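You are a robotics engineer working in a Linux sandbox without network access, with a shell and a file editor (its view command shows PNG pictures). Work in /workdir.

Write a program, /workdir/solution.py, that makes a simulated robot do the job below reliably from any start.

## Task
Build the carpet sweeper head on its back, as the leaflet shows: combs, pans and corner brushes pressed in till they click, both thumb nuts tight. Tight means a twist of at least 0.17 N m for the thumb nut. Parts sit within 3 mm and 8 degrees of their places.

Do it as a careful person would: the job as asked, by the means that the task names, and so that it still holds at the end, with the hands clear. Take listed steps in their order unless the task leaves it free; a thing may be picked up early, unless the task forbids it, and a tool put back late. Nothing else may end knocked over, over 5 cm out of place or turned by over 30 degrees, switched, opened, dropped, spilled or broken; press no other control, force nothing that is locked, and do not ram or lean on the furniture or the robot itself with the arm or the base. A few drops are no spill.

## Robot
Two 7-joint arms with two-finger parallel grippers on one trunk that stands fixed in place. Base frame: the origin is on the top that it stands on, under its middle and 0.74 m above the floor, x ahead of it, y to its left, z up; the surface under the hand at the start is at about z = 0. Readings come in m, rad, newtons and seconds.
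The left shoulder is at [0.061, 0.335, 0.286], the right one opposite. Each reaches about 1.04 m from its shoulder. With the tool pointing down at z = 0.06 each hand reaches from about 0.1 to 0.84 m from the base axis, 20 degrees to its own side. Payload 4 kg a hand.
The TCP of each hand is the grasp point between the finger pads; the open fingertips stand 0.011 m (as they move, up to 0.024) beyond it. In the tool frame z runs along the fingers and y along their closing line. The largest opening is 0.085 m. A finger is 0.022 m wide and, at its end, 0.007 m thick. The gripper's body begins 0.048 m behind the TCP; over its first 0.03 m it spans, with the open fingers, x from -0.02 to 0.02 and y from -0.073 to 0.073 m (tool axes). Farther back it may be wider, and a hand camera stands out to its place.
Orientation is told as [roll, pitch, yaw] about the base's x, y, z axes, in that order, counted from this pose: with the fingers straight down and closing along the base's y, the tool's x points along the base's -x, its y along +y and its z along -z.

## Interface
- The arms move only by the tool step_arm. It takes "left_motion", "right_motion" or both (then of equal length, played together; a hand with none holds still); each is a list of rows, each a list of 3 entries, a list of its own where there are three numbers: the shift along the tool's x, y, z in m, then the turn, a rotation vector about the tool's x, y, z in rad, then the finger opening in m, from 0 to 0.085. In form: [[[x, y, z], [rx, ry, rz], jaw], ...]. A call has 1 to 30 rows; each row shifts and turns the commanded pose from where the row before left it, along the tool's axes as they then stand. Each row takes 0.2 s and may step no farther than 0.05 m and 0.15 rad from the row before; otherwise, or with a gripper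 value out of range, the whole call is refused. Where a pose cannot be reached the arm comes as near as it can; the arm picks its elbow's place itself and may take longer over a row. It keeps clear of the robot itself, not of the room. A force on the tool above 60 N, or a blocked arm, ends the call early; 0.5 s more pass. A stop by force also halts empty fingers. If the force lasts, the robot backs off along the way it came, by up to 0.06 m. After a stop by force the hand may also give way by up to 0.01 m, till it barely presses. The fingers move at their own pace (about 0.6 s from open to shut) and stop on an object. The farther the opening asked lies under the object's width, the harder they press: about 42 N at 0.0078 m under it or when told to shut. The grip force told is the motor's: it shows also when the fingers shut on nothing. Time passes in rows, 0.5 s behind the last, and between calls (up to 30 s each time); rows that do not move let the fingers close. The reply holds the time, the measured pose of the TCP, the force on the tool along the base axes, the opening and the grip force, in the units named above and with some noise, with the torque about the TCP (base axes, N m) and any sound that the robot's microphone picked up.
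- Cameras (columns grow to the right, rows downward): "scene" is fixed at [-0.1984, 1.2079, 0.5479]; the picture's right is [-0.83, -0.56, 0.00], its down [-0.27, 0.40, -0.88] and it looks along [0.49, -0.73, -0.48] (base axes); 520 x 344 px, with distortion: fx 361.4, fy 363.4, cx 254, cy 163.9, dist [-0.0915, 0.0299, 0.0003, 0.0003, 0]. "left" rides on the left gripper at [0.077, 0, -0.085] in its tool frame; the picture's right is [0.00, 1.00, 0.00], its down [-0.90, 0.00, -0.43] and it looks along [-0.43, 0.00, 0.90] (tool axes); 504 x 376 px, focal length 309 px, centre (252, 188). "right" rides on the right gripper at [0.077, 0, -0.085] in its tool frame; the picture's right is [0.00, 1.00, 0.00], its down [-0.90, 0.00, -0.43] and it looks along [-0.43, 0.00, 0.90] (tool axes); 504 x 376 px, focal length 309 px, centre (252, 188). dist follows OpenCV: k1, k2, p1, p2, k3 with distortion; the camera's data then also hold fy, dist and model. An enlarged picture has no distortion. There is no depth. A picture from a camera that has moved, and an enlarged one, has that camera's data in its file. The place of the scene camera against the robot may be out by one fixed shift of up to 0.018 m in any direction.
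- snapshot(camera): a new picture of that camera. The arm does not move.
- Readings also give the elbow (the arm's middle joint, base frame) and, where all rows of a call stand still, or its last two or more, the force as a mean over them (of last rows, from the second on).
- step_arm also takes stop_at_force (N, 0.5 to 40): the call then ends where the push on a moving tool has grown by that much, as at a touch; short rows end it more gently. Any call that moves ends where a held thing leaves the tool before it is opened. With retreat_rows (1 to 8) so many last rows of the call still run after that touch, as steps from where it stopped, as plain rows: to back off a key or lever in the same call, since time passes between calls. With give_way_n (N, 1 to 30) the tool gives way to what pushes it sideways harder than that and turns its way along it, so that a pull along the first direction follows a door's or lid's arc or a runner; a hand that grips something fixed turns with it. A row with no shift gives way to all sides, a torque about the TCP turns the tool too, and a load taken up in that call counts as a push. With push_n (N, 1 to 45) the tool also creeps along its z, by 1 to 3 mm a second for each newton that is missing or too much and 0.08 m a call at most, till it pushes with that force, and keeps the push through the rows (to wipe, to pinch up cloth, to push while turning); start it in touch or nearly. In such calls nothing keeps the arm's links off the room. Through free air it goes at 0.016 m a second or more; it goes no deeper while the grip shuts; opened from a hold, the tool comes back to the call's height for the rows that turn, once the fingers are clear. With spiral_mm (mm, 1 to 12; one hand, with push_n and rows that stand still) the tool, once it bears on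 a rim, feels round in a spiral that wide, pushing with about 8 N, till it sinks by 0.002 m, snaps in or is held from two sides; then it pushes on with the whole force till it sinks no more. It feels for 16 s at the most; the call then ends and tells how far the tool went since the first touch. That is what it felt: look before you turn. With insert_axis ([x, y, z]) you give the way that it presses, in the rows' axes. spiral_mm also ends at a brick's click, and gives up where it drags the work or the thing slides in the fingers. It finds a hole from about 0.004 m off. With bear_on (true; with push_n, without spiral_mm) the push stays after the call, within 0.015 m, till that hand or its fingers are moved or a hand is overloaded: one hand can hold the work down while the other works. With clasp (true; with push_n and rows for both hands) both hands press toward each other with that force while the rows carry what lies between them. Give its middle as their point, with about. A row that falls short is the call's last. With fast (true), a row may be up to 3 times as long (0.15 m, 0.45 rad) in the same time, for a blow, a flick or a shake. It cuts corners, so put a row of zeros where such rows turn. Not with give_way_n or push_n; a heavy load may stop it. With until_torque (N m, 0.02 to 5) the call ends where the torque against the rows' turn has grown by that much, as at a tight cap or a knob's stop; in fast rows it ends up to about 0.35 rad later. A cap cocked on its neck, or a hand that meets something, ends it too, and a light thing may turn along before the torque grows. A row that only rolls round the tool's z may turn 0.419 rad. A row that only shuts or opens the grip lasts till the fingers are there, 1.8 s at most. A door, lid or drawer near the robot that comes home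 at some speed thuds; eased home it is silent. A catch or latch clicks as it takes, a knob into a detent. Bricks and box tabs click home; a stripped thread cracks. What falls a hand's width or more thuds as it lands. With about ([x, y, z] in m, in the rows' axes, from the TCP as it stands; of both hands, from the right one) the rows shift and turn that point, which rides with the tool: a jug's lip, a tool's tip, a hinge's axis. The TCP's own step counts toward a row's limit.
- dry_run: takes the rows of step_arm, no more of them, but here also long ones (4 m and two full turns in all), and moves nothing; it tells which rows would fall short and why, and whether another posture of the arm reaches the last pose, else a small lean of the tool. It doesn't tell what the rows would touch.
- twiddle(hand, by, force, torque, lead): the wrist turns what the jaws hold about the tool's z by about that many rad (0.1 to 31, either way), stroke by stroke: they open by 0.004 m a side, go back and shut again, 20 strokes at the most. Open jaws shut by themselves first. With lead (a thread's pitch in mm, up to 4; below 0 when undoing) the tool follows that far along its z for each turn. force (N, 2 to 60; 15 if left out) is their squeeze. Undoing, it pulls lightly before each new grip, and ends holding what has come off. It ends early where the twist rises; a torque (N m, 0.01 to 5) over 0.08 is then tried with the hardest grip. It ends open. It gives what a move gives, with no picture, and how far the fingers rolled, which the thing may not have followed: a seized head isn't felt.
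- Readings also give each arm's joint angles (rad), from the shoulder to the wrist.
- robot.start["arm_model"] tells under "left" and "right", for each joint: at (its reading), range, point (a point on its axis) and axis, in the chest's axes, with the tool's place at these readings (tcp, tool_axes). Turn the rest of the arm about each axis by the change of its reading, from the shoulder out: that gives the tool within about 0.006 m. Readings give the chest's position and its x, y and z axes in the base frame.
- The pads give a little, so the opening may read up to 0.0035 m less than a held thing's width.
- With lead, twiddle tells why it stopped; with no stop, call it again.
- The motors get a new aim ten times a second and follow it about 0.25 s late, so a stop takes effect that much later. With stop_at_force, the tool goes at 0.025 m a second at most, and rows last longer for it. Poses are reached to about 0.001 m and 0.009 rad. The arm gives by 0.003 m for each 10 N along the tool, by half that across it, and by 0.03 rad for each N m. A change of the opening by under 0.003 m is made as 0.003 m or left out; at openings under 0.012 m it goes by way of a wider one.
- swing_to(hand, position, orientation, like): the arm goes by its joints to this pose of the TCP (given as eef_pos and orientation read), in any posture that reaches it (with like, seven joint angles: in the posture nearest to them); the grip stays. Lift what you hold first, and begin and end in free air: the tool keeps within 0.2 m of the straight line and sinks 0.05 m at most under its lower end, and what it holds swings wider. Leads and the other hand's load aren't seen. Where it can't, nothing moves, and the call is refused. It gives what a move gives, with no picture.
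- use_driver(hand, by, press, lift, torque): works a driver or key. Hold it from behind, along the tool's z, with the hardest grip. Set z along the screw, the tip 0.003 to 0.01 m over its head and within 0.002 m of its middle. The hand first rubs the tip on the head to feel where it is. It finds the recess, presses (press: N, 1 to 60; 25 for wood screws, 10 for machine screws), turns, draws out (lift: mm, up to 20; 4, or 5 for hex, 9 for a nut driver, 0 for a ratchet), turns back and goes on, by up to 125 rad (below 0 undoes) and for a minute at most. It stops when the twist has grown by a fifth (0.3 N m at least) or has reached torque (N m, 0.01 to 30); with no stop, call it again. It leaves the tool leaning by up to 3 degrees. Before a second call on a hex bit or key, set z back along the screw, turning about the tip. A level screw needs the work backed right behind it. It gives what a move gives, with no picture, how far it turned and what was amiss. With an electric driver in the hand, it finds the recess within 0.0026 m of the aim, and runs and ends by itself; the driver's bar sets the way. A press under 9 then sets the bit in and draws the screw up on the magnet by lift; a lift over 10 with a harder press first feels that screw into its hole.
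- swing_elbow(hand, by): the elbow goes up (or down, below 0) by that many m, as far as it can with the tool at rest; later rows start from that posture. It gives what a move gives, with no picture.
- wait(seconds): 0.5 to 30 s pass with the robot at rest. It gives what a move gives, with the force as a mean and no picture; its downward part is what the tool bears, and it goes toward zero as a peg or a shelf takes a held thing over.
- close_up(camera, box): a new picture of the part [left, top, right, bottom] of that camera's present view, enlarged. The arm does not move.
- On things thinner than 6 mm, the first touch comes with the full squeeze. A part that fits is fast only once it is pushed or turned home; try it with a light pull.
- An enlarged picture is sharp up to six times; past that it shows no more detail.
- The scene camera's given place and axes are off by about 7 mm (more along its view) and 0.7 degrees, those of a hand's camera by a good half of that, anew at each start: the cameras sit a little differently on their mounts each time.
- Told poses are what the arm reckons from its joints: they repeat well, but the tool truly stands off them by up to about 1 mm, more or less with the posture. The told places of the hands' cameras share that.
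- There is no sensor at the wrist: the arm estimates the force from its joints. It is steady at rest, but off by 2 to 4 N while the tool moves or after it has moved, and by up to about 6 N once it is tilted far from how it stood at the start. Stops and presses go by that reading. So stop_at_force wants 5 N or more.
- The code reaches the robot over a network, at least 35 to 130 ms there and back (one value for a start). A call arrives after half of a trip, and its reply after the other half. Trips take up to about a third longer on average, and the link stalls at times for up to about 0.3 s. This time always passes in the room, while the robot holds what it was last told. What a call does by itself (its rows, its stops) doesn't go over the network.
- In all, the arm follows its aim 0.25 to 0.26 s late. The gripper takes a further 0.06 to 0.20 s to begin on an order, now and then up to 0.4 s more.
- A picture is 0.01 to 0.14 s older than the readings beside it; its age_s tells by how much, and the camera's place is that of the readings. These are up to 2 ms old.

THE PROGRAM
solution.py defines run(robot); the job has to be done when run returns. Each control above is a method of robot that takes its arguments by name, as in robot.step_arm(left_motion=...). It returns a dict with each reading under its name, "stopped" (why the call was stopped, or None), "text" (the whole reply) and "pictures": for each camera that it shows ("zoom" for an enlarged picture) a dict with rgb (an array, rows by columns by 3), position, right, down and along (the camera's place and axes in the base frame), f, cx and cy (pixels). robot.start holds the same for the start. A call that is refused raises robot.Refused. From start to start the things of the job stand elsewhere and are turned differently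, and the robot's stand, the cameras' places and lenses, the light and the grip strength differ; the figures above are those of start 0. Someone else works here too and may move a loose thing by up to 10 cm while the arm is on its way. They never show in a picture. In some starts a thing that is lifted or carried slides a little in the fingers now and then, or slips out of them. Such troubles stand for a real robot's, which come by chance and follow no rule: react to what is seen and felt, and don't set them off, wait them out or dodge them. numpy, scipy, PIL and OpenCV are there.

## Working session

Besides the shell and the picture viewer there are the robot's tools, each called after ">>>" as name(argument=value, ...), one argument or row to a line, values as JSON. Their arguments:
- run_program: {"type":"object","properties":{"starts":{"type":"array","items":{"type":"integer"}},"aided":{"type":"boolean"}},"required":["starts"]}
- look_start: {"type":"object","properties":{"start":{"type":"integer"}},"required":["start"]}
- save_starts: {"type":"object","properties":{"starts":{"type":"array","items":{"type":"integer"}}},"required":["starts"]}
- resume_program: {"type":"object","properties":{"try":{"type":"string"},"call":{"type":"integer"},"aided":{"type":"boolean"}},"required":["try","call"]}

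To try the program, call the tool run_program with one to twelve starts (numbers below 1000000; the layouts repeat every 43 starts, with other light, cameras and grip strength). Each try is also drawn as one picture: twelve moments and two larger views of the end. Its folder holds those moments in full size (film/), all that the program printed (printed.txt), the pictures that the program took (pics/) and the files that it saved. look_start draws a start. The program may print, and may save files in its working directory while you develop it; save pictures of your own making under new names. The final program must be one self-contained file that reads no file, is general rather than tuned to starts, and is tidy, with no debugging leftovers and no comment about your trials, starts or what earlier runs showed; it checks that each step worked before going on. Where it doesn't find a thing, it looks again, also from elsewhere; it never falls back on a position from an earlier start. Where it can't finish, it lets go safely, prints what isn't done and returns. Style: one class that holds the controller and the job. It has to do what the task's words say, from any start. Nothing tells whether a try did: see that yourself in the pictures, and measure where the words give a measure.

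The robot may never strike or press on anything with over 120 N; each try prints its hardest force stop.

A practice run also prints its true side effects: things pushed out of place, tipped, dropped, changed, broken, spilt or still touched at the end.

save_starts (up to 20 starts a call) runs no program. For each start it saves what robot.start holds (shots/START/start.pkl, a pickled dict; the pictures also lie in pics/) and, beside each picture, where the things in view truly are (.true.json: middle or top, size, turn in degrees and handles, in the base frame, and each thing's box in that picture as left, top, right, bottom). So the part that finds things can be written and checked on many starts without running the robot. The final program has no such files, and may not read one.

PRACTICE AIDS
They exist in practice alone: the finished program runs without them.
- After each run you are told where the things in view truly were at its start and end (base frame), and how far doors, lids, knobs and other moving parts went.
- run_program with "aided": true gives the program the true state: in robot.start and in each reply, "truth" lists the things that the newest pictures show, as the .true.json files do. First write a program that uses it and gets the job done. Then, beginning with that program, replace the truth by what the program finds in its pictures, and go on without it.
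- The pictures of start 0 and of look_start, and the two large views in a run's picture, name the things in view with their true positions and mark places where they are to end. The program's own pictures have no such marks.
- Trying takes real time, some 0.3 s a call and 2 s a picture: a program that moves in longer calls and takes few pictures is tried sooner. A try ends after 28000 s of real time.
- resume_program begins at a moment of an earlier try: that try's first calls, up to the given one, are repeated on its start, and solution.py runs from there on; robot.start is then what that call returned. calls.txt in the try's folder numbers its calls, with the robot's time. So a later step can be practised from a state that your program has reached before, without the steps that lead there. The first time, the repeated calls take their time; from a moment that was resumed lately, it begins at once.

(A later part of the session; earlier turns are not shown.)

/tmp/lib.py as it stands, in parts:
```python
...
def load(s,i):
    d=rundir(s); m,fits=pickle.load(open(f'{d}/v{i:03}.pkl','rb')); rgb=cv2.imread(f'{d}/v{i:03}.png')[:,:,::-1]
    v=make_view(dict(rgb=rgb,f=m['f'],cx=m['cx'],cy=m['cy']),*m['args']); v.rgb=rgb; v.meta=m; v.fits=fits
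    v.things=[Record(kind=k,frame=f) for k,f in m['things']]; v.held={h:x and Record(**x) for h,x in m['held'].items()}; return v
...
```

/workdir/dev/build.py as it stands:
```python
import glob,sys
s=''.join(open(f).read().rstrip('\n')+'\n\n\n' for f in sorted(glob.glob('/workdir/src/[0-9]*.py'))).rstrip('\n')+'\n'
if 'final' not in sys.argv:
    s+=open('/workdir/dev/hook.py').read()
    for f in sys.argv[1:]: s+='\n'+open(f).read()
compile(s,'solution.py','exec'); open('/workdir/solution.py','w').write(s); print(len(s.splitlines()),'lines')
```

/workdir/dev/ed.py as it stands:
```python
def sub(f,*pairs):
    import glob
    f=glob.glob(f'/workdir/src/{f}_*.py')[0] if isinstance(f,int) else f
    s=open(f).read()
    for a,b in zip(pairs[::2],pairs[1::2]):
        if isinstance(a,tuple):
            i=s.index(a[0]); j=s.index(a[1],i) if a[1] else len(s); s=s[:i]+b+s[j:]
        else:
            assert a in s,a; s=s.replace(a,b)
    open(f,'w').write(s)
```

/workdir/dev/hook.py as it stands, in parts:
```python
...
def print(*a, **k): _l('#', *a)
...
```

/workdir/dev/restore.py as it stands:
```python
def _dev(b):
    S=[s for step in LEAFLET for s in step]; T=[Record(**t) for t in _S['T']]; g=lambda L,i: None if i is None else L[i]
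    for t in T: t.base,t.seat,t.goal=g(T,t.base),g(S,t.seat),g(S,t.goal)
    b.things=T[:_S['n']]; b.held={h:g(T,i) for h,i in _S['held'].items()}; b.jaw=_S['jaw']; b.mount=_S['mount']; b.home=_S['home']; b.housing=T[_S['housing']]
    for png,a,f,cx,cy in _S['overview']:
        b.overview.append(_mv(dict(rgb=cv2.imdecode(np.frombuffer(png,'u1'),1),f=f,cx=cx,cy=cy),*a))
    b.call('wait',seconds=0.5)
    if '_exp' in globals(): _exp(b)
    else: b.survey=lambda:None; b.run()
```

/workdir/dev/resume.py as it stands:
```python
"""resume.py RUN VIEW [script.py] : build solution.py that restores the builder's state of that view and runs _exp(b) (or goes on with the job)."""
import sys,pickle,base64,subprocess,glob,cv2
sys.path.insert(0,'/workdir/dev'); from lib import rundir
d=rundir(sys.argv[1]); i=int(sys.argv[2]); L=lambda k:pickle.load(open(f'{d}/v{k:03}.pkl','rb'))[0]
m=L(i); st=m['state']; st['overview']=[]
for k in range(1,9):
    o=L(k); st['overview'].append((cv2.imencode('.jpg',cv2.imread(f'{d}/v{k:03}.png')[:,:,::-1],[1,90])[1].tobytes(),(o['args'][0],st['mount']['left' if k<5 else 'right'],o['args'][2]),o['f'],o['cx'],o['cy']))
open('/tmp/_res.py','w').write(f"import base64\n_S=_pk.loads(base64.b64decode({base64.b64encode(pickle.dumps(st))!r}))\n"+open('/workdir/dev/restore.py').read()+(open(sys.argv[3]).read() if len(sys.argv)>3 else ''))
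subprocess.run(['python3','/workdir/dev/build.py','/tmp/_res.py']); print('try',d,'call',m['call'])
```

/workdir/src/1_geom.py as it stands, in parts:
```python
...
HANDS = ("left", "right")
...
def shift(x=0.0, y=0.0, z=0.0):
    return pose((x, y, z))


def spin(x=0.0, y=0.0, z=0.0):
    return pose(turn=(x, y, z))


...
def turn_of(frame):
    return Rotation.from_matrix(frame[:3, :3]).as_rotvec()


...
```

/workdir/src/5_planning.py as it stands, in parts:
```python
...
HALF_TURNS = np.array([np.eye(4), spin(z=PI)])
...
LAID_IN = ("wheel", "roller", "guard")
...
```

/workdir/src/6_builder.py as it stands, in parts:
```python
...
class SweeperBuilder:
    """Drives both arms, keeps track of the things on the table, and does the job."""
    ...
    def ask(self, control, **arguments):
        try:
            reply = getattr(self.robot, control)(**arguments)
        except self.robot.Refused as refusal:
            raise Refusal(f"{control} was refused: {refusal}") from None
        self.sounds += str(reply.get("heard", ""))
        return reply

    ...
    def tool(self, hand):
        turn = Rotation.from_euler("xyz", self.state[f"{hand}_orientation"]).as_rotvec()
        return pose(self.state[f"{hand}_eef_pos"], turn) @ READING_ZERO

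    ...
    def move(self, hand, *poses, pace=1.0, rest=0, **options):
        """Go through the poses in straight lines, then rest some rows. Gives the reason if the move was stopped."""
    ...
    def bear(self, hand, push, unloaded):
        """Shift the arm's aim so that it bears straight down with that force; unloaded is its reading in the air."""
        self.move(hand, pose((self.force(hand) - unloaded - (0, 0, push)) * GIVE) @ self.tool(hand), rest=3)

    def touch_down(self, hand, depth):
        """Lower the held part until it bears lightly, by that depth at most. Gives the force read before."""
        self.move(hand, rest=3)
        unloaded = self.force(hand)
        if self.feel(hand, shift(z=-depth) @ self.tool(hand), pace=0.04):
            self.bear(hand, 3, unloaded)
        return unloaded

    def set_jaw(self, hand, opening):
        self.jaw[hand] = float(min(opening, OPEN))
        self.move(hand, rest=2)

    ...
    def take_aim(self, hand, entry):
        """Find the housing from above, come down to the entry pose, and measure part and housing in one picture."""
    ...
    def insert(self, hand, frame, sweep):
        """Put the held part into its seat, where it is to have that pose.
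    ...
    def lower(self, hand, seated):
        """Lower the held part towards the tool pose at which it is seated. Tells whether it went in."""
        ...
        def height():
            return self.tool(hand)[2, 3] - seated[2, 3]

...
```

```bash
cd /workdir; cat > /tmp/g.py <<'E'
import pickle,glob,numpy as np
for d in sorted(glob.glob('runs/045_*')):
    for fn in sorted(glob.glob(f'{d}/v*.pkl')):
        m,f=pickle.load(open(fn,'rb'))
        if 'tighten/confirm' in m['who']:
            p=m['args'][0][:2,3]; T=m['truth']
            n=min([t for t in T if t['name']=='thumb nut'],key=lambda t:abs(t['centre'][0]-p[0])+abs(t['centre'][1]-p[1]))
            g=min([t for t in T if t['name']=='wheel guard'],key=lambda t:abs(t['centre'][0]-p[0])+abs(t['centre'][1]-p[1]))
            h=[t for t in T if t['name']=='sweeper housing'][0]
            print(d[-3:],fn[-7:-4],n['centre'][2],'guard',g['centre'][2],g['tilt'],g['foot_top_z'],(g['yaw']-h['yaw']+90)%180-90,'housing',h['foot_top_z'],h['tilt'])
E
python3 /tmp/g.py; for s in 137 142 140 159; do echo == $s; grep -E "tighten/stroke n" runs/045_start$s/log.txt | grep -o "n[0-9]* \[.*" | sed 's/  */ /g' | grep -o "^n[0-9]*\|row [0-9]*" | tr '\n' ' ' | sed 's/n27 //g'; echo; done
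```

```text
136 108 0.057 guard 0.048 0 [0.044, 0.052] 0.0 housing [0.0, 0.061] 0
137 106 0.057 guard 0.048 0 [0.044, 0.052] -1.0 housing [0.0, 0.061] 0
137 131 0.058 guard 0.048 0 [0.044, 0.053] 0.0 housing [0.0, 0.061] 0
139 102 0.057 guard 0.048 0 [0.044, 0.052] 1.0 housing [0.0, 0.061] 0
139 133 0.057 guard 0.048 0 [0.044, 0.052] 0.0 housing [0.0, 0.061] 0
140 106 0.057 guard 0.048 0 [0.044, 0.052] -1.0 housing [0.0, 0.061] 0
140 130 0.057 guard 0.048 0 [0.044, 0.052] 0.0 housing [0.0, 0.061] 0
142 106 0.058 guard 0.048 0 [0.044, 0.053] -1.0 housing [0.0, 0.061] 0
142 129 0.057 guard 0.048 0 [0.044, 0.052] 0.0 housing [0.0, 0.061] 0
145 099 0.057 guard 0.048 0 [0.044, 0.052] 1.0 housing [0.0, 0.061] 0
145 123 0.057 guard 0.048 0 [0.044, 0.052] 0.0 housing [0.0, 0.061] 0
150 109 0.057 guard 0.048 0 [0.044, 0.052] -1.0 housing [0.0, 0.061] 0
150 134 0.057 guard 0.048 0 [0.044, 0.052] 0.0 housing [0.0, 0.061] 0
159 104 0.057 guard 0.048 0 [0.044, 0.052] 0.0 housing [0.0, 0.061] 0
159 132 0.057 guard 0.048 0 [0.044, 0.052] -1.0 housing [0.0, 0.061] 0
161 108 0.057 guard 0.048 0 [0.044, 0.052] 0.0 housing [0.0, 0.061] 0
161 134 0.057 guard 0.048 0 [0.044, 0.052] 0.0 housing [0.0, 0.061] 0
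163 176 0.057 guard 0.048 0 [0.044, 0.052] 0.0 housing [0.0, 0.061] 0
163 205 0.057 guard 0.048 0 [0.044, 0.052] 0.0 housing [0.0, 0.061] 0
166 104 0.057 guard 0.048 0 [0.044, 0.052] -1.0 housing [0.0, 0.061] 0
166 131 0.057 guard 0.048 0 [0.044, 0.052] 0.0 housing [0.0, 0.061] 0
167 105 0.057 guard 0.048 0 [0.044, 0.052] 0.0 housing [0.0, 0.061] 0
167 133 0.057 guard 0.048 0 [0.044, 0.052] 0.0 housing [0.0, 0.061] 0
== 137
row 15 n25 row 26 n25 row 4 n25 row 5 row 27 n25 row 11 n25 row 11 n25 row 11 
== 142
row 3 n25 row 7 n25 row 8 n25 row 8 row 27 n25 row 5 n25 row 5 
== 140
row 19 n25 row 8 n25 row 16 n25 row 3 n25 row 3 row 4 n25 row 10 n25 row 11 
== 159
row 3 n25 row 7 n25 row 7 row 5 n25 row 10 n25 row 10 
```

```bash
cd /workdir; cat > /tmp/g.py <<'E'
import pickle,glob,numpy as np,sys
for d in sorted(glob.glob('runs/%s_*'%sys.argv[1])):
    S={}
    for fn in sorted(glob.glob(f'{d}/v*.pkl')):
        m,f=pickle.load(open(fn,'rb'))
        T=m['truth'] or []
        for g in T:
            if g['name']=='wheel guard' and abs(g['centre'][2]-.048)<.002:
                h=[t for t in T if t['name']=='sweeper housing']
                if not h: continue
                a=np.radians(h[0]['yaw']); side=int(np.sign((np.array(g['centre'])-h[0]['centre'])[:2]@(np.cos(a),np.sin(a))))
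                L=S.setdefault(side,[]); v=(int(g['foot_top_z'][0]*1000),int(round(g['foot_top_z'][1]*1000)))
                if not L or L[-1][1]!=v: L.append((fn[-7:-4]+' '+m['who'][-18:-4],v))
    print(d[-3:],list(S.values()))
E
python3 /tmp/g.py 045; grep -h "lower guard" runs/045_start137/log.txt runs/045_start142/log.txt
```

```text
136 [[('074 insert/confirm', (44, 52))], [('080 insert/confirm', (44, 52))]]
137 [[('072 insert/confirm', (44, 53)), ('137 take', (44, 52))], [('078 insert/confirm', (44, 52))]]
139 [[('070 insert/confirm', (44, 52))], [('076 insert/confirm', (44, 52))]]
140 [[('074 insert/confirm', (44, 52))], [('080 insert/confirm', (44, 52))]]
142 [[('072 insert/confirm', (44, 53))], [('078 insert/confirm', (44, 52))]]
145 [[('070 insert/confirm', (44, 52))], [('076 insert/confirm', (44, 52))]]
150 [[('075 insert/confirm', (44, 52))], [('081 insert/confirm', (44, 52))]]
159 [[('070 insert/confirm', (44, 52))], [('076 insert/confirm', (44, 52))]]
161 [[('072 insert/confirm', (44, 52))], [('078 insert/confirm', (44, 52))]]
163 [[('088 insert/confirm', (44, 52))], [('094 insert/confirm', (44, 52))]]
166 [[('072 insert/confirm', (44, 52))], [('078 insert/confirm', (44, 53)), ('090 hten/turn_back', (44, 52))]]
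167 [[('070 insert/confirm', (44, 52))], [('076 insert/confirm', (44, 52))]]
#    lower guard True [-0.2 -0.1  1. ]
#    lower guard True [-0.2  0.3  0.4]
#    lower guard True [ 0.2 -0.1  0.6]
#    lower guard True [0.4 0.1 0.1]
```

```bash
cd /workdir; cp /tmp/g.py dev/guards.py; python3 - <<'E'
import sys; sys.path.insert(0,'dev')
from ed import sub
sub(6,'''        if kind in LAID_IN:
            return abs(height()) < 0.0023
''','''        if kind == "guard" and height() < 0.003:
            self.rub_in(hand, unloaded)
        if kind in LAID_IN:
            return abs(height()) < 0.0023
''','''    def clicked(self):''','''    def rub_in(self, hand, unloaded):
        """Rub the held guard to and fro, so that it slides off any hub or shoulder and lies flat under its nut."""
        self.bear(hand, 6, unloaded)
        self.move(hand, *(self.tool(hand) @ shift(y=way * 0.0025) for way in (1, -1, 1, -1, 0)), pace=0.02)
        self.bear(hand, 2, unloaded)

    def clicked(self):''')
E
cat > /tmp/e.py <<'E'
def _top(b,hand):
    b.ask('snapshot',camera=hand); return [(t['foot_top_z'][1],t['tilt']) for t in b.robot.truth if t['name']=='wheel guard' and abs(t['centre'][2]-.048)<.006]
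def _exp(b):
    hand=[h for h in HANDS if b.held[h]][0]; part=b.held[hand]
    b.move(hand,rest=2)
    frame=min(b.housing.frame@part.goal.place@HALF_TURNS,key=lambda f:norm(turn_of(inv(f)@b.tool(hand)@part.tool_part)))
    place=inv(b.housing.frame)@frame; rub=SweeperBuilder.rub_in; SweeperBuilder.rub_in=lambda *a:None; rng=np.random.default_rng(0)
    goal=lambda h=0: b.housing.frame@shift(z=h)@place@inv(part.tool_part)
    def opened():
        b.held[hand]=None; b.set_jaw(hand,.036); t=_top(b,hand); b.set_jaw(hand,0); b.held[hand]=part; return t
    for k in range(16):
        b.take_aim(hand,lambda:goal(.022))
        bias=(-1)**k*.0006; yaw=rng.uniform(-.008,.008)
        ok=b.lower(hand,goal()@shift(y=bias)@spin(z=yaw)); z0=b.tool(hand)[2,3]; t0=_top(b,hand); t1=opened(); t2=_top(b,hand)
        b.move(hand,shift(z=.0015)@b.tool(hand),rest=2); u=b.touch_down(hand,.006); t3=_top(b,hand); z1=b.tool(hand)[2,3]; rub(b,hand,u); z2=b.tool(hand)[2,3]; t4=opened()
        print('TRY',k,ok,t0,t1,t2,t3,'->',t4,np.round(np.array([z0,z1,z2])*1e3,1))
        b.bear(hand,4,u); b.move(hand,b.tool(hand)@shift(y=(-1)**k*.003)@spin(z=rng.uniform(-.03,.03)),pace=.02,rest=2); b.bear(hand,0,u)
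        b.move(hand,shift(z=.03)@b.tool(hand),pace=.2)
E
grep -E "view 7[012] " runs/045_start142/log.txt; python3 dev/resume.py 045_start142 70 /tmp/e.py
```

```text
c363 view 70 insert/take_aim/_lk
c365 view 71 insert/take_aim/_lk
c375 view 72 insert/confirm/_lk
2240 lines
try /workdir/runs/045_start142 call 363
```

```bash
cd /workdir && ls runs | head -40 && du -sh runs && tail -5 solution.py && cat /tmp/e.py
```

```text
043_start118
043_start120
045_start136
045_start137
045_start139
045_start140
045_start142
045_start145
045_start150
045_start159
045_start161
045_start163
045_start166
045_start167
2.5G	runs
        ok=b.lower(hand,goal()@shift(y=bias)@spin(z=yaw)); z0=b.tool(hand)[2,3]; t0=_top(b,hand); t1=opened(); t2=_top(b,hand)
        b.move(hand,shift(z=.0015)@b.tool(hand),rest=2); u=b.touch_down(hand,.006); t3=_top(b,hand); z1=b.tool(hand)[2,3]; rub(b,hand,u); z2=b.tool(hand)[2,3]; t4=opened()
        print('TRY',k,ok,t0,t1,t2,t3,'->',t4,np.round(np.array([z0,z1,z2])*1e3,1))
        b.bear(hand,4,u); b.move(hand,b.tool(hand)@shift(y=(-1)**k*.003)@spin(z=rng.uniform(-.03,.03)),pace=.02,rest=2); b.bear(hand,0,u)
        b.move(hand,shift(z=.03)@b.tool(hand),pace=.2)
def _top(b,hand):
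    b.ask('snapshot',camera=hand); return [(t['foot_top_z'][1],t['tilt']) for t in b.robot.truth if t['name']=='wheel guard' and abs(t['centre'][2]-.048)<.006]
def _exp(b):
    hand=[h for h in HANDS if b.held[h]][0]; part=b.held[hand]
    b.move(hand,rest=2)
    frame=min(b.housing.frame@part.goal.place@HALF_TURNS,key=lambda f:norm(turn_of(inv(f)@b.tool(hand)@part.tool_part)))
    place=inv(b.housing.frame)@frame; rub=SweeperBuilder.rub_in; SweeperBuilder.rub_in=lambda *a:None; rng=np.random.default_rng(0)
    goal=lambda h=0: b.housing.frame@shift(z=h)@place@inv(part.tool_part)
    def opened():
        b.held[hand]=None; b.set_jaw(hand,.036); t=_top(b,hand); b.set_jaw(hand,0); b.held[hand]=part; return t
    for k in range(16):
        b.take_aim(hand,lambda:goal(.022))
        bias=(-1)**k*.0006; yaw=rng.uniform(-.008,.008)
        ok=b.lower(hand,goal()@shift(y=bias)@spin(z=yaw)); z0=b.tool(hand)[2,3]; t0=_top(b,hand); t1=opened(); t2=_top(b,hand)
        b.move(hand,shift(z=.0015)@b.tool(hand),rest=2); u=b.touch_down(hand,.006); t3=_top(b,hand); z1=b.tool(hand)[2,3]; rub(b,hand,u); z2=b.tool(hand)[2,3]; t4=opened()
        print('TRY',k,ok,t0,t1,t2,t3,'->',t4,np.round(np.array([z0,z1,z2])*1e3,1))
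        b.bear(hand,4,u); b.move(hand,b.tool(hand)@shift(y=(-1)**k*.003)@spin(z=rng.uniform(-.03,.03)),pace=.02,rest=2); b.bear(hand,0,u)
        b.move(hand,shift(z=.03)@b.tool(hand),pace=.2)
```

>>> resume_program(
  try="/workdir/runs/045_start142",
  call=363,
  aided=true,
)

```text
start 142: the program ran to its end; ended at 1168 s after 492 calls; force stops 0; side effects: sweeper guard0 is still touched; picture: runs/046_start142/film.png
truly, at the start (base frame, m): sweeper housing middle [0.231, 0.555, 0.03], turned 82.0 degrees; wheel guard middle [0.386, 0.312, 0.004], turned -93.0 degrees; brush roller middle [0.286, 0.838, 0.028], turned -98.0 degrees; wheel guard middle [0.561, 0.22, 0.004], turned 152.0 degrees; sweeper wheel middle [0.25, 0.322, 0.03], turned -97.0 degrees; sweeper wheel middle [0.244, 0.27, 0.03], turned -97.0 degrees; sweeper wheel middle [0.238, 0.218, 0.03], turned -97.0 degrees; sweeper wheel middle [0.231, 0.167, 0.03], turned -97.0 degrees; brush comb middle [0.406, 0.626, 0.019], turned -77.0 degrees; dust pan middle [0.387, 0.836, 0.02], turned -90.0 degrees; thumb nut middle [0.387, 0.229, 0.005], turned 62.0 degrees; brush comb middle [0.457, 0.433, 0.005], turned 88.0 degrees; dust pan middle [0.517, 0.898, 0.02], turned 36.0 degrees; thumb nut middle [0.392, 0.009, 0.005], turned -36.0 degrees; corner brush middle [0.146, 0.232, 0.01], turned -145.0 degrees; corner brush middle [0.058, 0.136, 0.01], turned 141.0 degrees
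truly, at the end (base frame, m): sweeper housing middle [0.228, 0.541, 0.03], turned 80.0 degrees; brush roller middle [0.206, 0.545, 0.04], turned -100.0 degrees; wheel guard middle [0.246, 0.64, 0.079], turned -100.0 degrees; brush roller middle [0.25, 0.537, 0.04], turned -100.0 degrees; sweeper wheel middle [0.159, 0.451, 0.04], turned -100.0 degrees; sweeper wheel middle [0.262, 0.433, 0.04], turned -100.0 degrees; sweeper wheel middle [0.195, 0.649, 0.04], turned -101.0 degrees; sweeper wheel middle [0.297, 0.631, 0.04], turned -100.0 degrees; brush comb middle [0.182, 0.55, 0.023], turned -100.0 degrees; dust pan middle [0.303, 0.528, 0.024], turned -100.0 degrees; thumb nut middle [0.387, 0.229, 0.005], turned 62.0 degrees; brush comb middle [0.274, 0.533, 0.023], turned -100.0 degrees; dust pan middle [0.154, 0.555, 0.024], turned 80.0 degrees; corner brush middle [0.146, 0.232, 0.01], turned -145.0 degrees; corner brush middle [0.058, 0.136, 0.01], turned 141.0 degrees; corner brush middle [0.296, 0.078, 0.01], turned 39.0 degrees
2, 0)] [69.2 69.4 69.2]
# TRY 12 True [(0.052, 0)] [(0.052, 0)] [(0.052, 0)] [(0.052, 0)] -> [(0.052, 0)] [69.4 69.  69. ]
# TRY 13 True [(0.052, 0)] [(0.052, 0)] [(0.052, 0)] [(0.052, 0)] -> [(0.052, 0)] [70.  69.9 69.8]
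# TRY 14 True [(0.052, 0)] [(0.052, 0)] [(0.052, 0)] [(0.053, 0)] -> [(0.052, 0)] [69.  69.3 69.3]
# TRY 15 True [(0.052, 0)] [(0.052, 0)] [(0.053, 0)] [(0.053, 0)] -> [(0.052, 0)] [69.1 69.  69. ]
 real 1139
```

```bash
cd /workdir && grep "^# TRY" runs/046_start142/log.txt
```

```text
# TRY 0 True [(0.053, 0)] [(0.053, 2)] [(0.053, 2)] [(0.053, 2)] -> [(0.052, 0)] [71.7 70.6 70.4]
# TRY 1 True [(0.052, 0)] [(0.052, 0)] [(0.052, 0)] [(0.052, 0)] -> [(0.052, 0)] [69.3 68.2 67.7]
# TRY 2 True [(0.053, 0)] [(0.052, 0)] [(0.053, 0)] [(0.053, 0)] -> [(0.052, 0)] [69.4 69.2 69.4]
# TRY 3 True [(0.053, 0)] [(0.052, 0)] [(0.053, 0)] [(0.053, 0)] -> [(0.052, 0)] [69.3 69.4 69.1]
# TRY 4 True [(0.052, 0)] [(0.052, 0)] [(0.052, 0)] [(0.052, 0)] -> [(0.052, 0)] [69.1 69.2 69.2]
# TRY 5 True [(0.052, 0)] [(0.052, 0)] [(0.053, 1)] [(0.053, 1)] -> [(0.052, 0)] [69.3 69.3 69.2]
# TRY 6 True [(0.052, 0)] [(0.052, 0)] [(0.052, 0)] [(0.052, 0)] -> [(0.052, 0)] [69.3 69.5 69.4]
# TRY 7 True [(0.052, 1)] [(0.052, 0)] [(0.053, 0)] [(0.053, 0)] -> [(0.052, 0)] [69.3 69.3 69.2]
# TRY 8 True [(0.053, 0)] [(0.052, 0)] [(0.052, 0)] [(0.052, 0)] -> [(0.052, 0)] [69.2 69.3 69.4]
# TRY 9 True [(0.052, 0)] [(0.052, 0)] [(0.053, 0)] [(0.053, 0)] -> [(0.052, 0)] [69.2 69.1 69.3]
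# TRY 10 True [(0.052, 0)] [(0.052, 0)] [(0.053, 1)] [(0.053, 1)] -> [(0.052, 0)] [69.1 68.8 68.9]
# TRY 11 True [(0.053, 1)] [(0.052, 0)] [(0.052, 0)] [(0.052, 0)] -> [(0.052, 0)] [69.2 69.4 69.2]
# TRY 12 True [(0.052, 0)] [(0.052, 0)] [(0.052, 0)] [(0.052, 0)] -> [(0.052, 0)] [69.4 69.  69. ]
# TRY 13 True [(0.052, 0)] [(0.052, 0)] [(0.052, 0)] [(0.052, 0)] -> [(0.052, 0)] [70.  69.9 69.8]
# TRY 14 True [(0.052, 0)] [(0.052, 0)] [(0.052, 0)] [(0.053, 0)] -> [(0.052, 0)] [69.  69.3 69.3]
# TRY 15 True [(0.052, 0)] [(0.052, 0)] [(0.053, 0)] [(0.053, 0)] -> [(0.052, 0)] [69.1 69.  69. ]
```

```bash
cd /workdir && cat src/6_builder.py | sed -n 1,420p
```

```text
class Trouble(Exception):
    """A step went wrong and may be tried again."""


class Refusal(Trouble):
    """The robot refused a call."""


class SweeperBuilder:
    """Drives both arms, keeps track of the things on the table, and does the job."""

    def __init__(self, robot):
        self.robot, self.state, self.sounds = robot, robot.start, ""
        self.jaw = dict.fromkeys(HANDS, OPEN)
        self.mount = dict.fromkeys(HANDS, NOMINAL_MOUNT)
        self.held = dict.fromkeys(HANDS)
        self.things, self.overview, self.shunned = [new_thing("robot", np.eye(4))], [], []
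        self.housing = self.home = None

    # ------------------------------------------------------------ moving

    def ask(self, control, **arguments):
        try:
            reply = getattr(self.robot, control)(**arguments)
        except self.robot.Refused as refusal:
            raise Refusal(f"{control} was refused: {refusal}") from None
        self.sounds += str(reply.get("heard", ""))
        return reply

    def call(self, control, **arguments):
        """Use a control that gives readings, and notice a part that has left the fingers. Gives why it stopped."""
        self.state = self.ask(control, **arguments)
        for hand, part in self.held.items():
            if part and self.jaw[hand] == 0 and self.opening(hand) < 0.4 * part.width:
                self.give_up_hold(hand, self.tool(hand) @ part.tool_part)
                self.lose(part, f"slipped out of the {hand} hand")
        return self.state["stopped"] or ("out of reach" if "out of reach" in self.state["text"] else None)

    def tool(self, hand):
        turn = Rotation.from_euler("xyz", self.state[f"{hand}_orientation"]).as_rotvec()
        return pose(self.state[f"{hand}_eef_pos"], turn) @ READING_ZERO

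    def opening(self, hand):
        return self.state[f"{hand}_opening"]

    def force(self, hand):
        return np.array(self.state.get(f"{hand}_mean force", self.state[f"{hand}_ft_force"]))

    def rows(self, hand, poses, pace=1.0):
        """Rows that lead the tool from where it stands through these poses."""
        rows, last = [], self.tool(hand)
        for goal in poses:
            step = inv(last) @ goal
            way, turn = step[:3, 3], turn_of(step)
            count = int(max(norm(way) / 0.049, norm(turn) / 0.147) / pace) + 1
            rows += [[(way @ pose(turn=turn * k / count)[:3, :3] / count).tolist(), (turn / count).tolist(),
                      self.jaw[hand]]
                     for k in range(count)]
            last = goal
        return rows

    def move(self, hand, *poses, pace=1.0, rest=0, **options):
        """Go through the poses in straight lines, then rest some rows. Gives the reason if the move was stopped."""
        rows = self.rows(hand, poses, pace) + [[[0, 0, 0], [0, 0, 0], self.jaw[hand]]] * rest
        for k in range(0, len(rows), 30):
            stopped = self.call("step_arm", **{f"{hand}_motion": rows[k:k + 30]}, **options)
            if stopped:
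                return stopped
        return None

    def go(self, hand, *poses, **options):
        """A move through free air."""
        if self.move(hand, *poses, **options):
            raise Trouble(f"the {hand} hand was stopped on its way")

    def settle(self, hand, goal, across=0.0005, along=0.0015):
        """Correct the small rest of a move until the tool reads as standing that near the goal."""
        for gain in (1, 0.7, 0.7, 0.5, 0.5, 0.5):
            miss = inv(self.tool(hand)) @ goal
            if max(norm(miss[:2, 3]), 0.08 * norm(turn_of(miss))) < across and abs(miss[2, 3]) < along:
                return
            self.go(hand, self.tool(hand) @ pose(gain * miss[:3, 3], gain * turn_of(miss)), pace=0.3, rest=1)
        if norm((inv(goal) @ self.tool(hand))[:3, 3]) > 0.003:
            raise Trouble(f"the {hand} hand fell short")

    def feel(self, hand, goal, pace=0.1):
        """Move gently towards the goal. Tells whether the hand met something."""
        return self.move(hand, goal, pace=pace, stop_at_force=8) is not None

    def bear(self, hand, push, unloaded):
        """Shift the arm's aim so that it bears straight down with that force; unloaded is its reading in the air."""
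        self.move(hand, pose((self.force(hand) - unloaded - (0, 0, push)) * GIVE) @ self.tool(hand), rest=3)

    def touch_down(self, hand, depth):
        """Lower the held part until it bears lightly, by that depth at most. Gives the force read before."""
        self.move(hand, rest=3)
        unloaded = self.force(hand)
        if self.feel(hand, shift(z=-depth) @ self.tool(hand), pace=0.04):
            self.bear(hand, 3, unloaded)
        return unloaded

    def set_jaw(self, hand, opening):
        self.jaw[hand] = float(min(opening, OPEN))
        self.move(hand, rest=2)

    def back_off(self, hand, way=0.045, pace=0.25):
        """Draw the hand back along its fingers."""
        self.move(hand, reachable(hand, self.tool(hand) @ shift(z=-way), 0), pace=pace, rest=1)

    def swept(self, hand):
        """Points on the hand and on what it holds, in the tool's frame."""
        part = self.held[hand]
        shape = gripper(round((part.width if part else self.jaw[hand]) / MM))
        return np.vstack([shape.fingers[::7], shape.links[::3], shape.body]
                         + ([apply(part.tool_part, SKINS[part.kind][::5])] if part else []))

    def aloft(self, hand, tool):
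        """That tool pose, raised until the hand and its load are at carrying height."""
        return reachable(hand, shift(z=max(0, CARRY_HEIGHT - apply(tool, self.swept(hand))[:, 2].min())) @ tool)

    def room(self, hand, tool):
        """How far the hand and its load would be from the nearest thing."""
        return clearance(apply(tool, self.swept(hand)), self.placed()).min()

    def clear_path(self, hand, goal):
        """The shortest way to the goal, at carrying height or over it, that is clear and suits the arm; or None."""
        start, unfit = self.aloft(hand, self.tool(hand)), []
        needed = min(0.015, self.room(hand, start) - 0.002, self.room(hand, goal) - 0.002)
        for detour in DETOURS:
            if len(unfit) < 6 and all(norm(np.subtract(detour, other)) > 0.09 for other in unfit):
                path = [start] + [self.aloft(hand, tool) for tool in route(hand, start, goal, *detour)][:-1]
                if all(self.room(hand, tool) > needed for tool in path[::3] + path[1::3] + path[2::3]):
                    if self.in_reach(hand, path + [goal]):
                        return path + [goal]
                    unfit.append(detour)
        return None

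    def travel(self, hand, goal):
        """Go to a pose through free air. If the arm has wound itself up, unfold it and begin again."""
        if not self.held[hand]:
            self.jaw[hand] = OPEN
        for wound in (False, True):
            if wound:
                self.unfold(hand)
            path = self.clear_path(hand, goal)
            if path and not self.move(hand, *path, rest=1):
                return
            if path and self.state["stopped"]:
                raise Trouble(f"the {hand} hand was stopped on its way")
        raise Trouble(f"the {hand} hand has no clear way")

    def in_reach(self, hand, path):
        some = path[:-1:1 + len(path) // 20] + path[-1:]
        return "fall short" not in self.ask("dry_run", **{f"{hand}_motion": self.rows(hand, some, pace=20)})["text"]

    def parked(self, hand):
        return gap(self.tool(hand), lookout(hand, BEARINGS[0])) < 0.03

    def park(self, hand):
        """Take a hand out of the other's way, high on its own side."""
        if not self.parked(hand):
            self.travel(hand, lookout(hand, BEARINGS[0]))

    def unfold(self, hand):
        """Raise a hand and swing its arm from any posture to a lookout on its own side, elbow up."""
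        self.move(hand, shift(-0.03, 0, max(0, 0.38 - self.tool(hand)[2, 3])) @ self.tool(hand))
        here = SIDE[hand] * to_polar(hand, self.tool(hand))[1]
        for bearing in sorted(BEARINGS, key=lambda bearing: abs(bearing - here - 0.8) if self.housing else -bearing):
            goal = lookout(hand, bearing)
            orientation = Rotation.from_matrix((goal @ inv(READING_ZERO))[:3, :3]).as_euler("xyz")
            with suppress(Refusal):
                return self.call("swing_to", hand=hand, position=goal[:3, 3].tolist(), orientation=orientation.tolist(),
                                 like=[-bearing, 0.1, 0, 1.6, 0, 1.0, 0])
        raise Trouble(f"the {hand} arm can't be unfolded")

    def withdraw(self):
        """After trouble, draw the empty hands back from whatever they touch, and lift a held part clear."""
        for hand in sorted(HANDS, key=lambda hand: self.held[hand] is not None):
            if self.held[hand]:
                self.go(hand, self.aloft(hand, self.tool(hand)), pace=0.25)
            elif not self.parked(hand):
                if self.jaw[hand] == 0:
                    self.set_jaw(hand, max(NARROWEST, self.opening(hand) + 0.006))
                self.move(hand, reachable(hand, self.tool(hand) @ shift(z=-0.045), 0), pace=0.25, stop_at_force=20)

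    # ------------------------------------------------------------ what is where

    def add(self, thing):
        self.things.append(thing)
        return thing

    def placed(self, but=None):
        """The things whose places are known."""
        return [thing for thing in self.things
                if thing is not but and not (thing.lost or thing.base and thing.base.lost)]

    def loose(self, kind):
        return [thing for thing in self.things if thing.kind == kind and not thing.seat]

    def vacant(self, seats):
        return [seat for seat in seats if not any(thing.seat is seat for thing in self.things)]

    def relocate(self, thing, frame):
        """Note a thing's new place; what it bears goes along."""
        for rider in self.things:
            if rider.base is thing:
                rider.frame = frame @ inv(thing.frame) @ rider.frame
        thing.frame = frame

    def lose(self, thing, how="is not in its place"):
        thing.lost, thing.base, thing.seat = True, None, None
        thing.mistaken.append(thing.frame)
        raise Trouble(f"the {thing.kind} {how}")

    # ------------------------------------------------------------ seeing

    def look(self, hand):
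        picture = self.ask("snapshot", camera=hand)["pictures"][hand]
        return make_view(picture, self.tool(hand), self.mount[hand], self.opening(hand))

    def look_from(self, hand, tool):
        self.park(OTHER[hand])
        self.travel(hand, tool)
        return self.look(hand)

    def look_at(self, point, distance, earlier=()):
        """A picture of a point from about that distance, and from another side than these views."""
        options = []
        for hand in HANDS:
            options += islice(((cost + 0.5 * self.parked(hand), hand, tool)
                               for cost, tool in vantages(hand, point, distance, self.placed(), earlier)
                               if self.room(hand, tool) > 0.03), 1)
        for _, hand, tool in sorted(options):
            with suppress(Trouble):
                return self.look_from(hand, tool)
        raise Trouble("there is no place to look from")

    def blockers(self, view, thing):
        """What may hide a thing in a picture."""
        found = bulks(other for other in self.placed(thing) if gap(other.frame, thing.frame) < 0.25)
        for hand, part in self.held.items():
            if part and part is not thing:
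                found.append((BULKS[part.kind], self.tool(hand) @ part.tool_part))
            if not self.parked(hand) and gap(self.tool(hand), view.tool) > 0:
                found.append((gripper(round(self.opening(hand) / MM)).shape, self.tool(hand)))
        return found

    def calibrate(self, hand, views):
        """Find how the camera sits on the hand from where the open fingers show in its pictures."""
        fingers = Record(**vars(views[0]))
        fingers.image, fingers.camera = np.mean([view.image for view in views], axis=0), NOMINAL_MOUNT
        fingers.hand = OPEN_PADS, shift(z=-1)
        starts = [shift(x=x, z=z) for x in (0, -0.006, 0.006) for z in (0, -0.007, 0.007, -0.014, 0.014)]
        error, share = max((align(OPEN_PADS, start, [fingers], MOUNTED, NOMINAL_MOUNT) for start in starts),
                           key=lambda fit: np.nan_to_num(fit[1]))
        if not share > 0.5:
            raise Trouble(f"the {hand} camera does not show its fingers")
        self.mount[hand] = inv(error) @ NOMINAL_MOUNT
        for view in views:
            view.camera = view.tool @ self.mount[hand]

    def survey(self):
        """Look over the whole table and find the kit. What isn't seen counts as lost, to be searched for."""
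        self.things, self.overview = self.things[:1], []
        for hand in sorted(HANDS, key=lambda hand: -SIDE[hand] * self.tool(hand)[1, 3]):
            self.unfold(hand)
            self.park(hand)
        for hand in HANDS:
            views = [self.look_from(hand, lookout(hand, bearing)) for bearing in BEARINGS]
            self.calibrate(hand, views)
            self.overview += views
        self.housing, = self.take_stock("housing", 1, shift(x=0.4), 1.2)
        if self.housing.lost:
            self.find_again(self.housing)
        self.home = self.housing.frame
        leaflet = self.add(new_thing("leaflet", find_leaflet(self.overview, self.home)))
        self.add(new_thing("wall", shift(x=leaflet.frame[0, 3])))
        for kind, count in STOCK.items():
            for thing in self.take_stock(kind, count, self.home, 0.5 if count == 1 else 0.75):
                for part, frame in contents(kind, thing.frame):
                    self.add(new_thing(part, frame, base=thing))
        spread = [thing.frame[1, 3] for thing in self.things if thing.kind in SHAPES]
        self.add(new_thing("fence", shift(y=max(spread) + 0.22)))
        self.add(new_thing("fence", shift(y=min(spread) - 0.22) @ spin(z=PI)))

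    def take_stock(self, kind, count, near, within):
        found = sightings(kind, self.overview, TILTS[kind] if kind == "comb" else [0], self.placed(), near, within)
        if kind == "rack":
            found.sort(key=lambda rack: -rack.quality - min(
                likeness(*wheel, self.overview) for wheel in contents(kind, rack.frame)))
        things = [new_thing(kind, sighting.frame) for sighting in found[:count]]
        things += [new_thing(kind, near, lost=True) for _ in range(count - len(things))]
        return [self.add(thing) for thing in things]

    def sweep(self, point):
        """Pictures for a search: one round that point, then of the whole table from the nearest lookouts on."""
        with suppress(Trouble):
            yield self.look_at(point, 0.42)
        posts = [(hand, lookout(hand, bearing, radius))
                 for radius in (0.43, 0.66) for hand in HANDS for bearing in BEARINGS]
        for hand, tool in sorted(posts, key=lambda post: gap(post[1] @ NOMINAL_MOUNT, pose(point))):
            with suppress(Trouble):
                if self.room(hand, tool) > 0.02:
                    yield self.look_from(hand, tool)

    def find_again(self, thing):
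        """Search for a lost thing, asking less of a match the longer it takes."""
        def merit(sighting):
            misses = sum(gap(sighting.frame, frame) < 0.01 for frame in thing.mistaken)
            return sighting.quality - 0.3 * gap(sighting.frame, thing.frame) - 0.07 * misses

        kind, found, examined = thing.kind, [], []
        for count, view in enumerate(self.sweep(thing.frame[:3, 3])):
            if kind in BASES:
                for sighting in sightings(kind, [view], [0], self.placed(), thing.frame, 1.0):
                    frame = min(sighting.frame @ HALF_TURNS, key=lambda at: norm(turn_of(inv(at) @ thing.frame)))
                    found.append(new_thing(kind, frame))
                    found[-1].quality = sighting.quality
            else:
                fresh = [stray for stray in strays(kind, view, self.placed())
                         if merit(stray) > 0.3 and all(gap(stray.frame, frame) > 0.025 for frame in examined)]
                for stray in sorted(fresh, key=merit, reverse=True)[:2]:
                    if max(map(merit, found), default=0) < 0.6:
                        examined.append(stray.frame)
                        with suppress(Trouble):
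                            found.append(self.examine(kind, stray.frame[:3, 3]))
            best = max(found, key=merit, default=None)
            if best and merit(best) > 0.52 - 0.015 * count:
                thing.lost, thing.base, thing.seat, thing.propped = False, best.base, best.seat, best.propped
                return self.relocate(thing, best.frame)
        raise Trouble(f"the {kind} was not found")

    def examine(self, kind, point):
        """Look closely at a point from three sides, and tell how a part of that kind would lie there."""
        views, niches = [], []
        for _ in range(3):
            views.append(self.look_at(point, 0.25, views))
        for base in self.placed():
            if base.kind in BASES and clearance(point[None], [base], table=False)[0] < 0.05:
                view = max(views, key=lambda view: shown_share(view, apply(base.frame, SHAPES[base.kind].filling)))
                frame, share = measure(base.kind, base.frame, view, 1, self.blockers(view, base))
                self.relocate(base, frame if share > 0.5 else base.frame)
                niches += [new_thing(kind, at, base) for part, at in contents(base.kind, base.frame) if part == kind]
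        for seat in self.vacant([seat for step in LEAFLET for seat in step if seat.kind == kind]):
            place = self.housing.frame @ seat.place
            if kind in LAID_IN:
                niches.append(new_thing(kind, place, self.housing, seat))
            elif kind == "nut":
                niches += [new_thing(kind, place @ shift(z=z), self.housing) for z in (0.001, 0.003, 0.005)]
            else:
                niches.append(new_thing(kind, place @ shift(z=0.003), propped=True))
        return identify(kind, views, point, self.placed(), niches)

    def track(self, view, thing):
        """Measure anew a thing that rests on the table, on a base that has just been measured, or anyhow."""
        blockers = self.blockers(view, thing)
        if thing.base:
            frame, quality = fit_edges(thing.kind, thing.frame, [view], ON_BASE, blockers, thing.frame)
        elif thing.propped:
            frame, quality = fit_edges(thing.kind, thing.frame, [view], LEANING, blockers)
        else:
            rest = levelled(thing.kind, thing.frame)
            frame, quality = measure(thing.kind, rest, view, 1, blockers)
            wider, better = measure(thing.kind, rest, view, 4, blockers)
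            if better > quality + 0.05:
                frame, quality = wider, better
        if quality < (0.3 if thing.kind == "brush" or thing.propped else 0.4 if thing.base else 0.5):
            self.lose(thing)
        self.relocate(thing, frame if thing.base or thing.propped else levelled(thing.kind, frame))
        thing.mistaken = []

    def check_housing(self):
        self.track(self.look_at(self.housing.frame[:3, 3], 0.4), self.housing)

    def check_hold(self, hand, view):
        """See by its tracing whether the held part has slid in the fingers, and note where it now lies."""
        part = self.held[hand]
        expected, about = view.tool @ part.tool_part, plumb(view.tool)
        frame, share = align(part.tracing, expected, [view], SLID, about)
        if share < 0.7:
            askew, better = align(part.tracing, expected, [view], ASKEW, about)
            if better > share + 0.08:
                frame, share = askew, better
        if share < 0.35:
            part.regrip = True
            raise Trouble(f"the {part.kind} is not seen as it was gripped")
        part.tool_part = inv(view.tool) @ frame

    # ------------------------------------------------------------ handling parts

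    def plan(self, part, seat):
        """How to take a part: so that it can go straight to its seat, or else in the easiest way."""
        kind, others, place = part.kind, self.placed(part), self.housing.frame @ seat.place
        plans = [best_grip(kind, [part.frame, place], others, self.shunned, ways=SEATING[kind])]
        for hand in HANDS if plans[0].cost > 8 else ():
            plans.append(best_grip(kind, [part.frame], others, self.shunned, [hand]))
            plans[-1].cost += 8 + min(5, best_grip(kind, [place], others, self.shunned,
                                                   [OTHER[hand]], SEATING[kind]).cost)
        return min(plans, key=lambda plan: plan.cost)

    def fetch(self, seats):
        """Pick up the part that is easiest to bring to one of these seats."""
        parts = self.loose(seats[0].kind)
        for part in parts:
            if part.base is self.housing:
                return self.finish_nut(part, seats)
        parts = [part for part in parts if part.propped] or parts
        plans = [[self.plan(part, seat) for seat in seats] for part in parts]
        costs = np.array([[min(plan.cost, 99) for plan in row] for row in plans])
        i, j = min(zip(*linear_sum_assignment(costs)), key=lambda pair: costs[pair])
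        if plans[i][j].cost == np.inf:
            if clearance(upright(parts[i].frame)[None, :3, 3], [self.housing], table=False)[0] > 0.002:
                self.make_room(partial(taking_cost, parts[i]))
            self.lose(parts[i], "is out of reach")
        hand, parts[i].goal = plans[i][j].hand, seats[j]
        self.take(parts[i], plans[i][j])
        self.go(hand, shift(z=0.03) @ self.tool(hand), pace=0.2)

    def take(self, part, plan):
        """Come in on a resting part, looking at it twice on the way, and grip it."""
```

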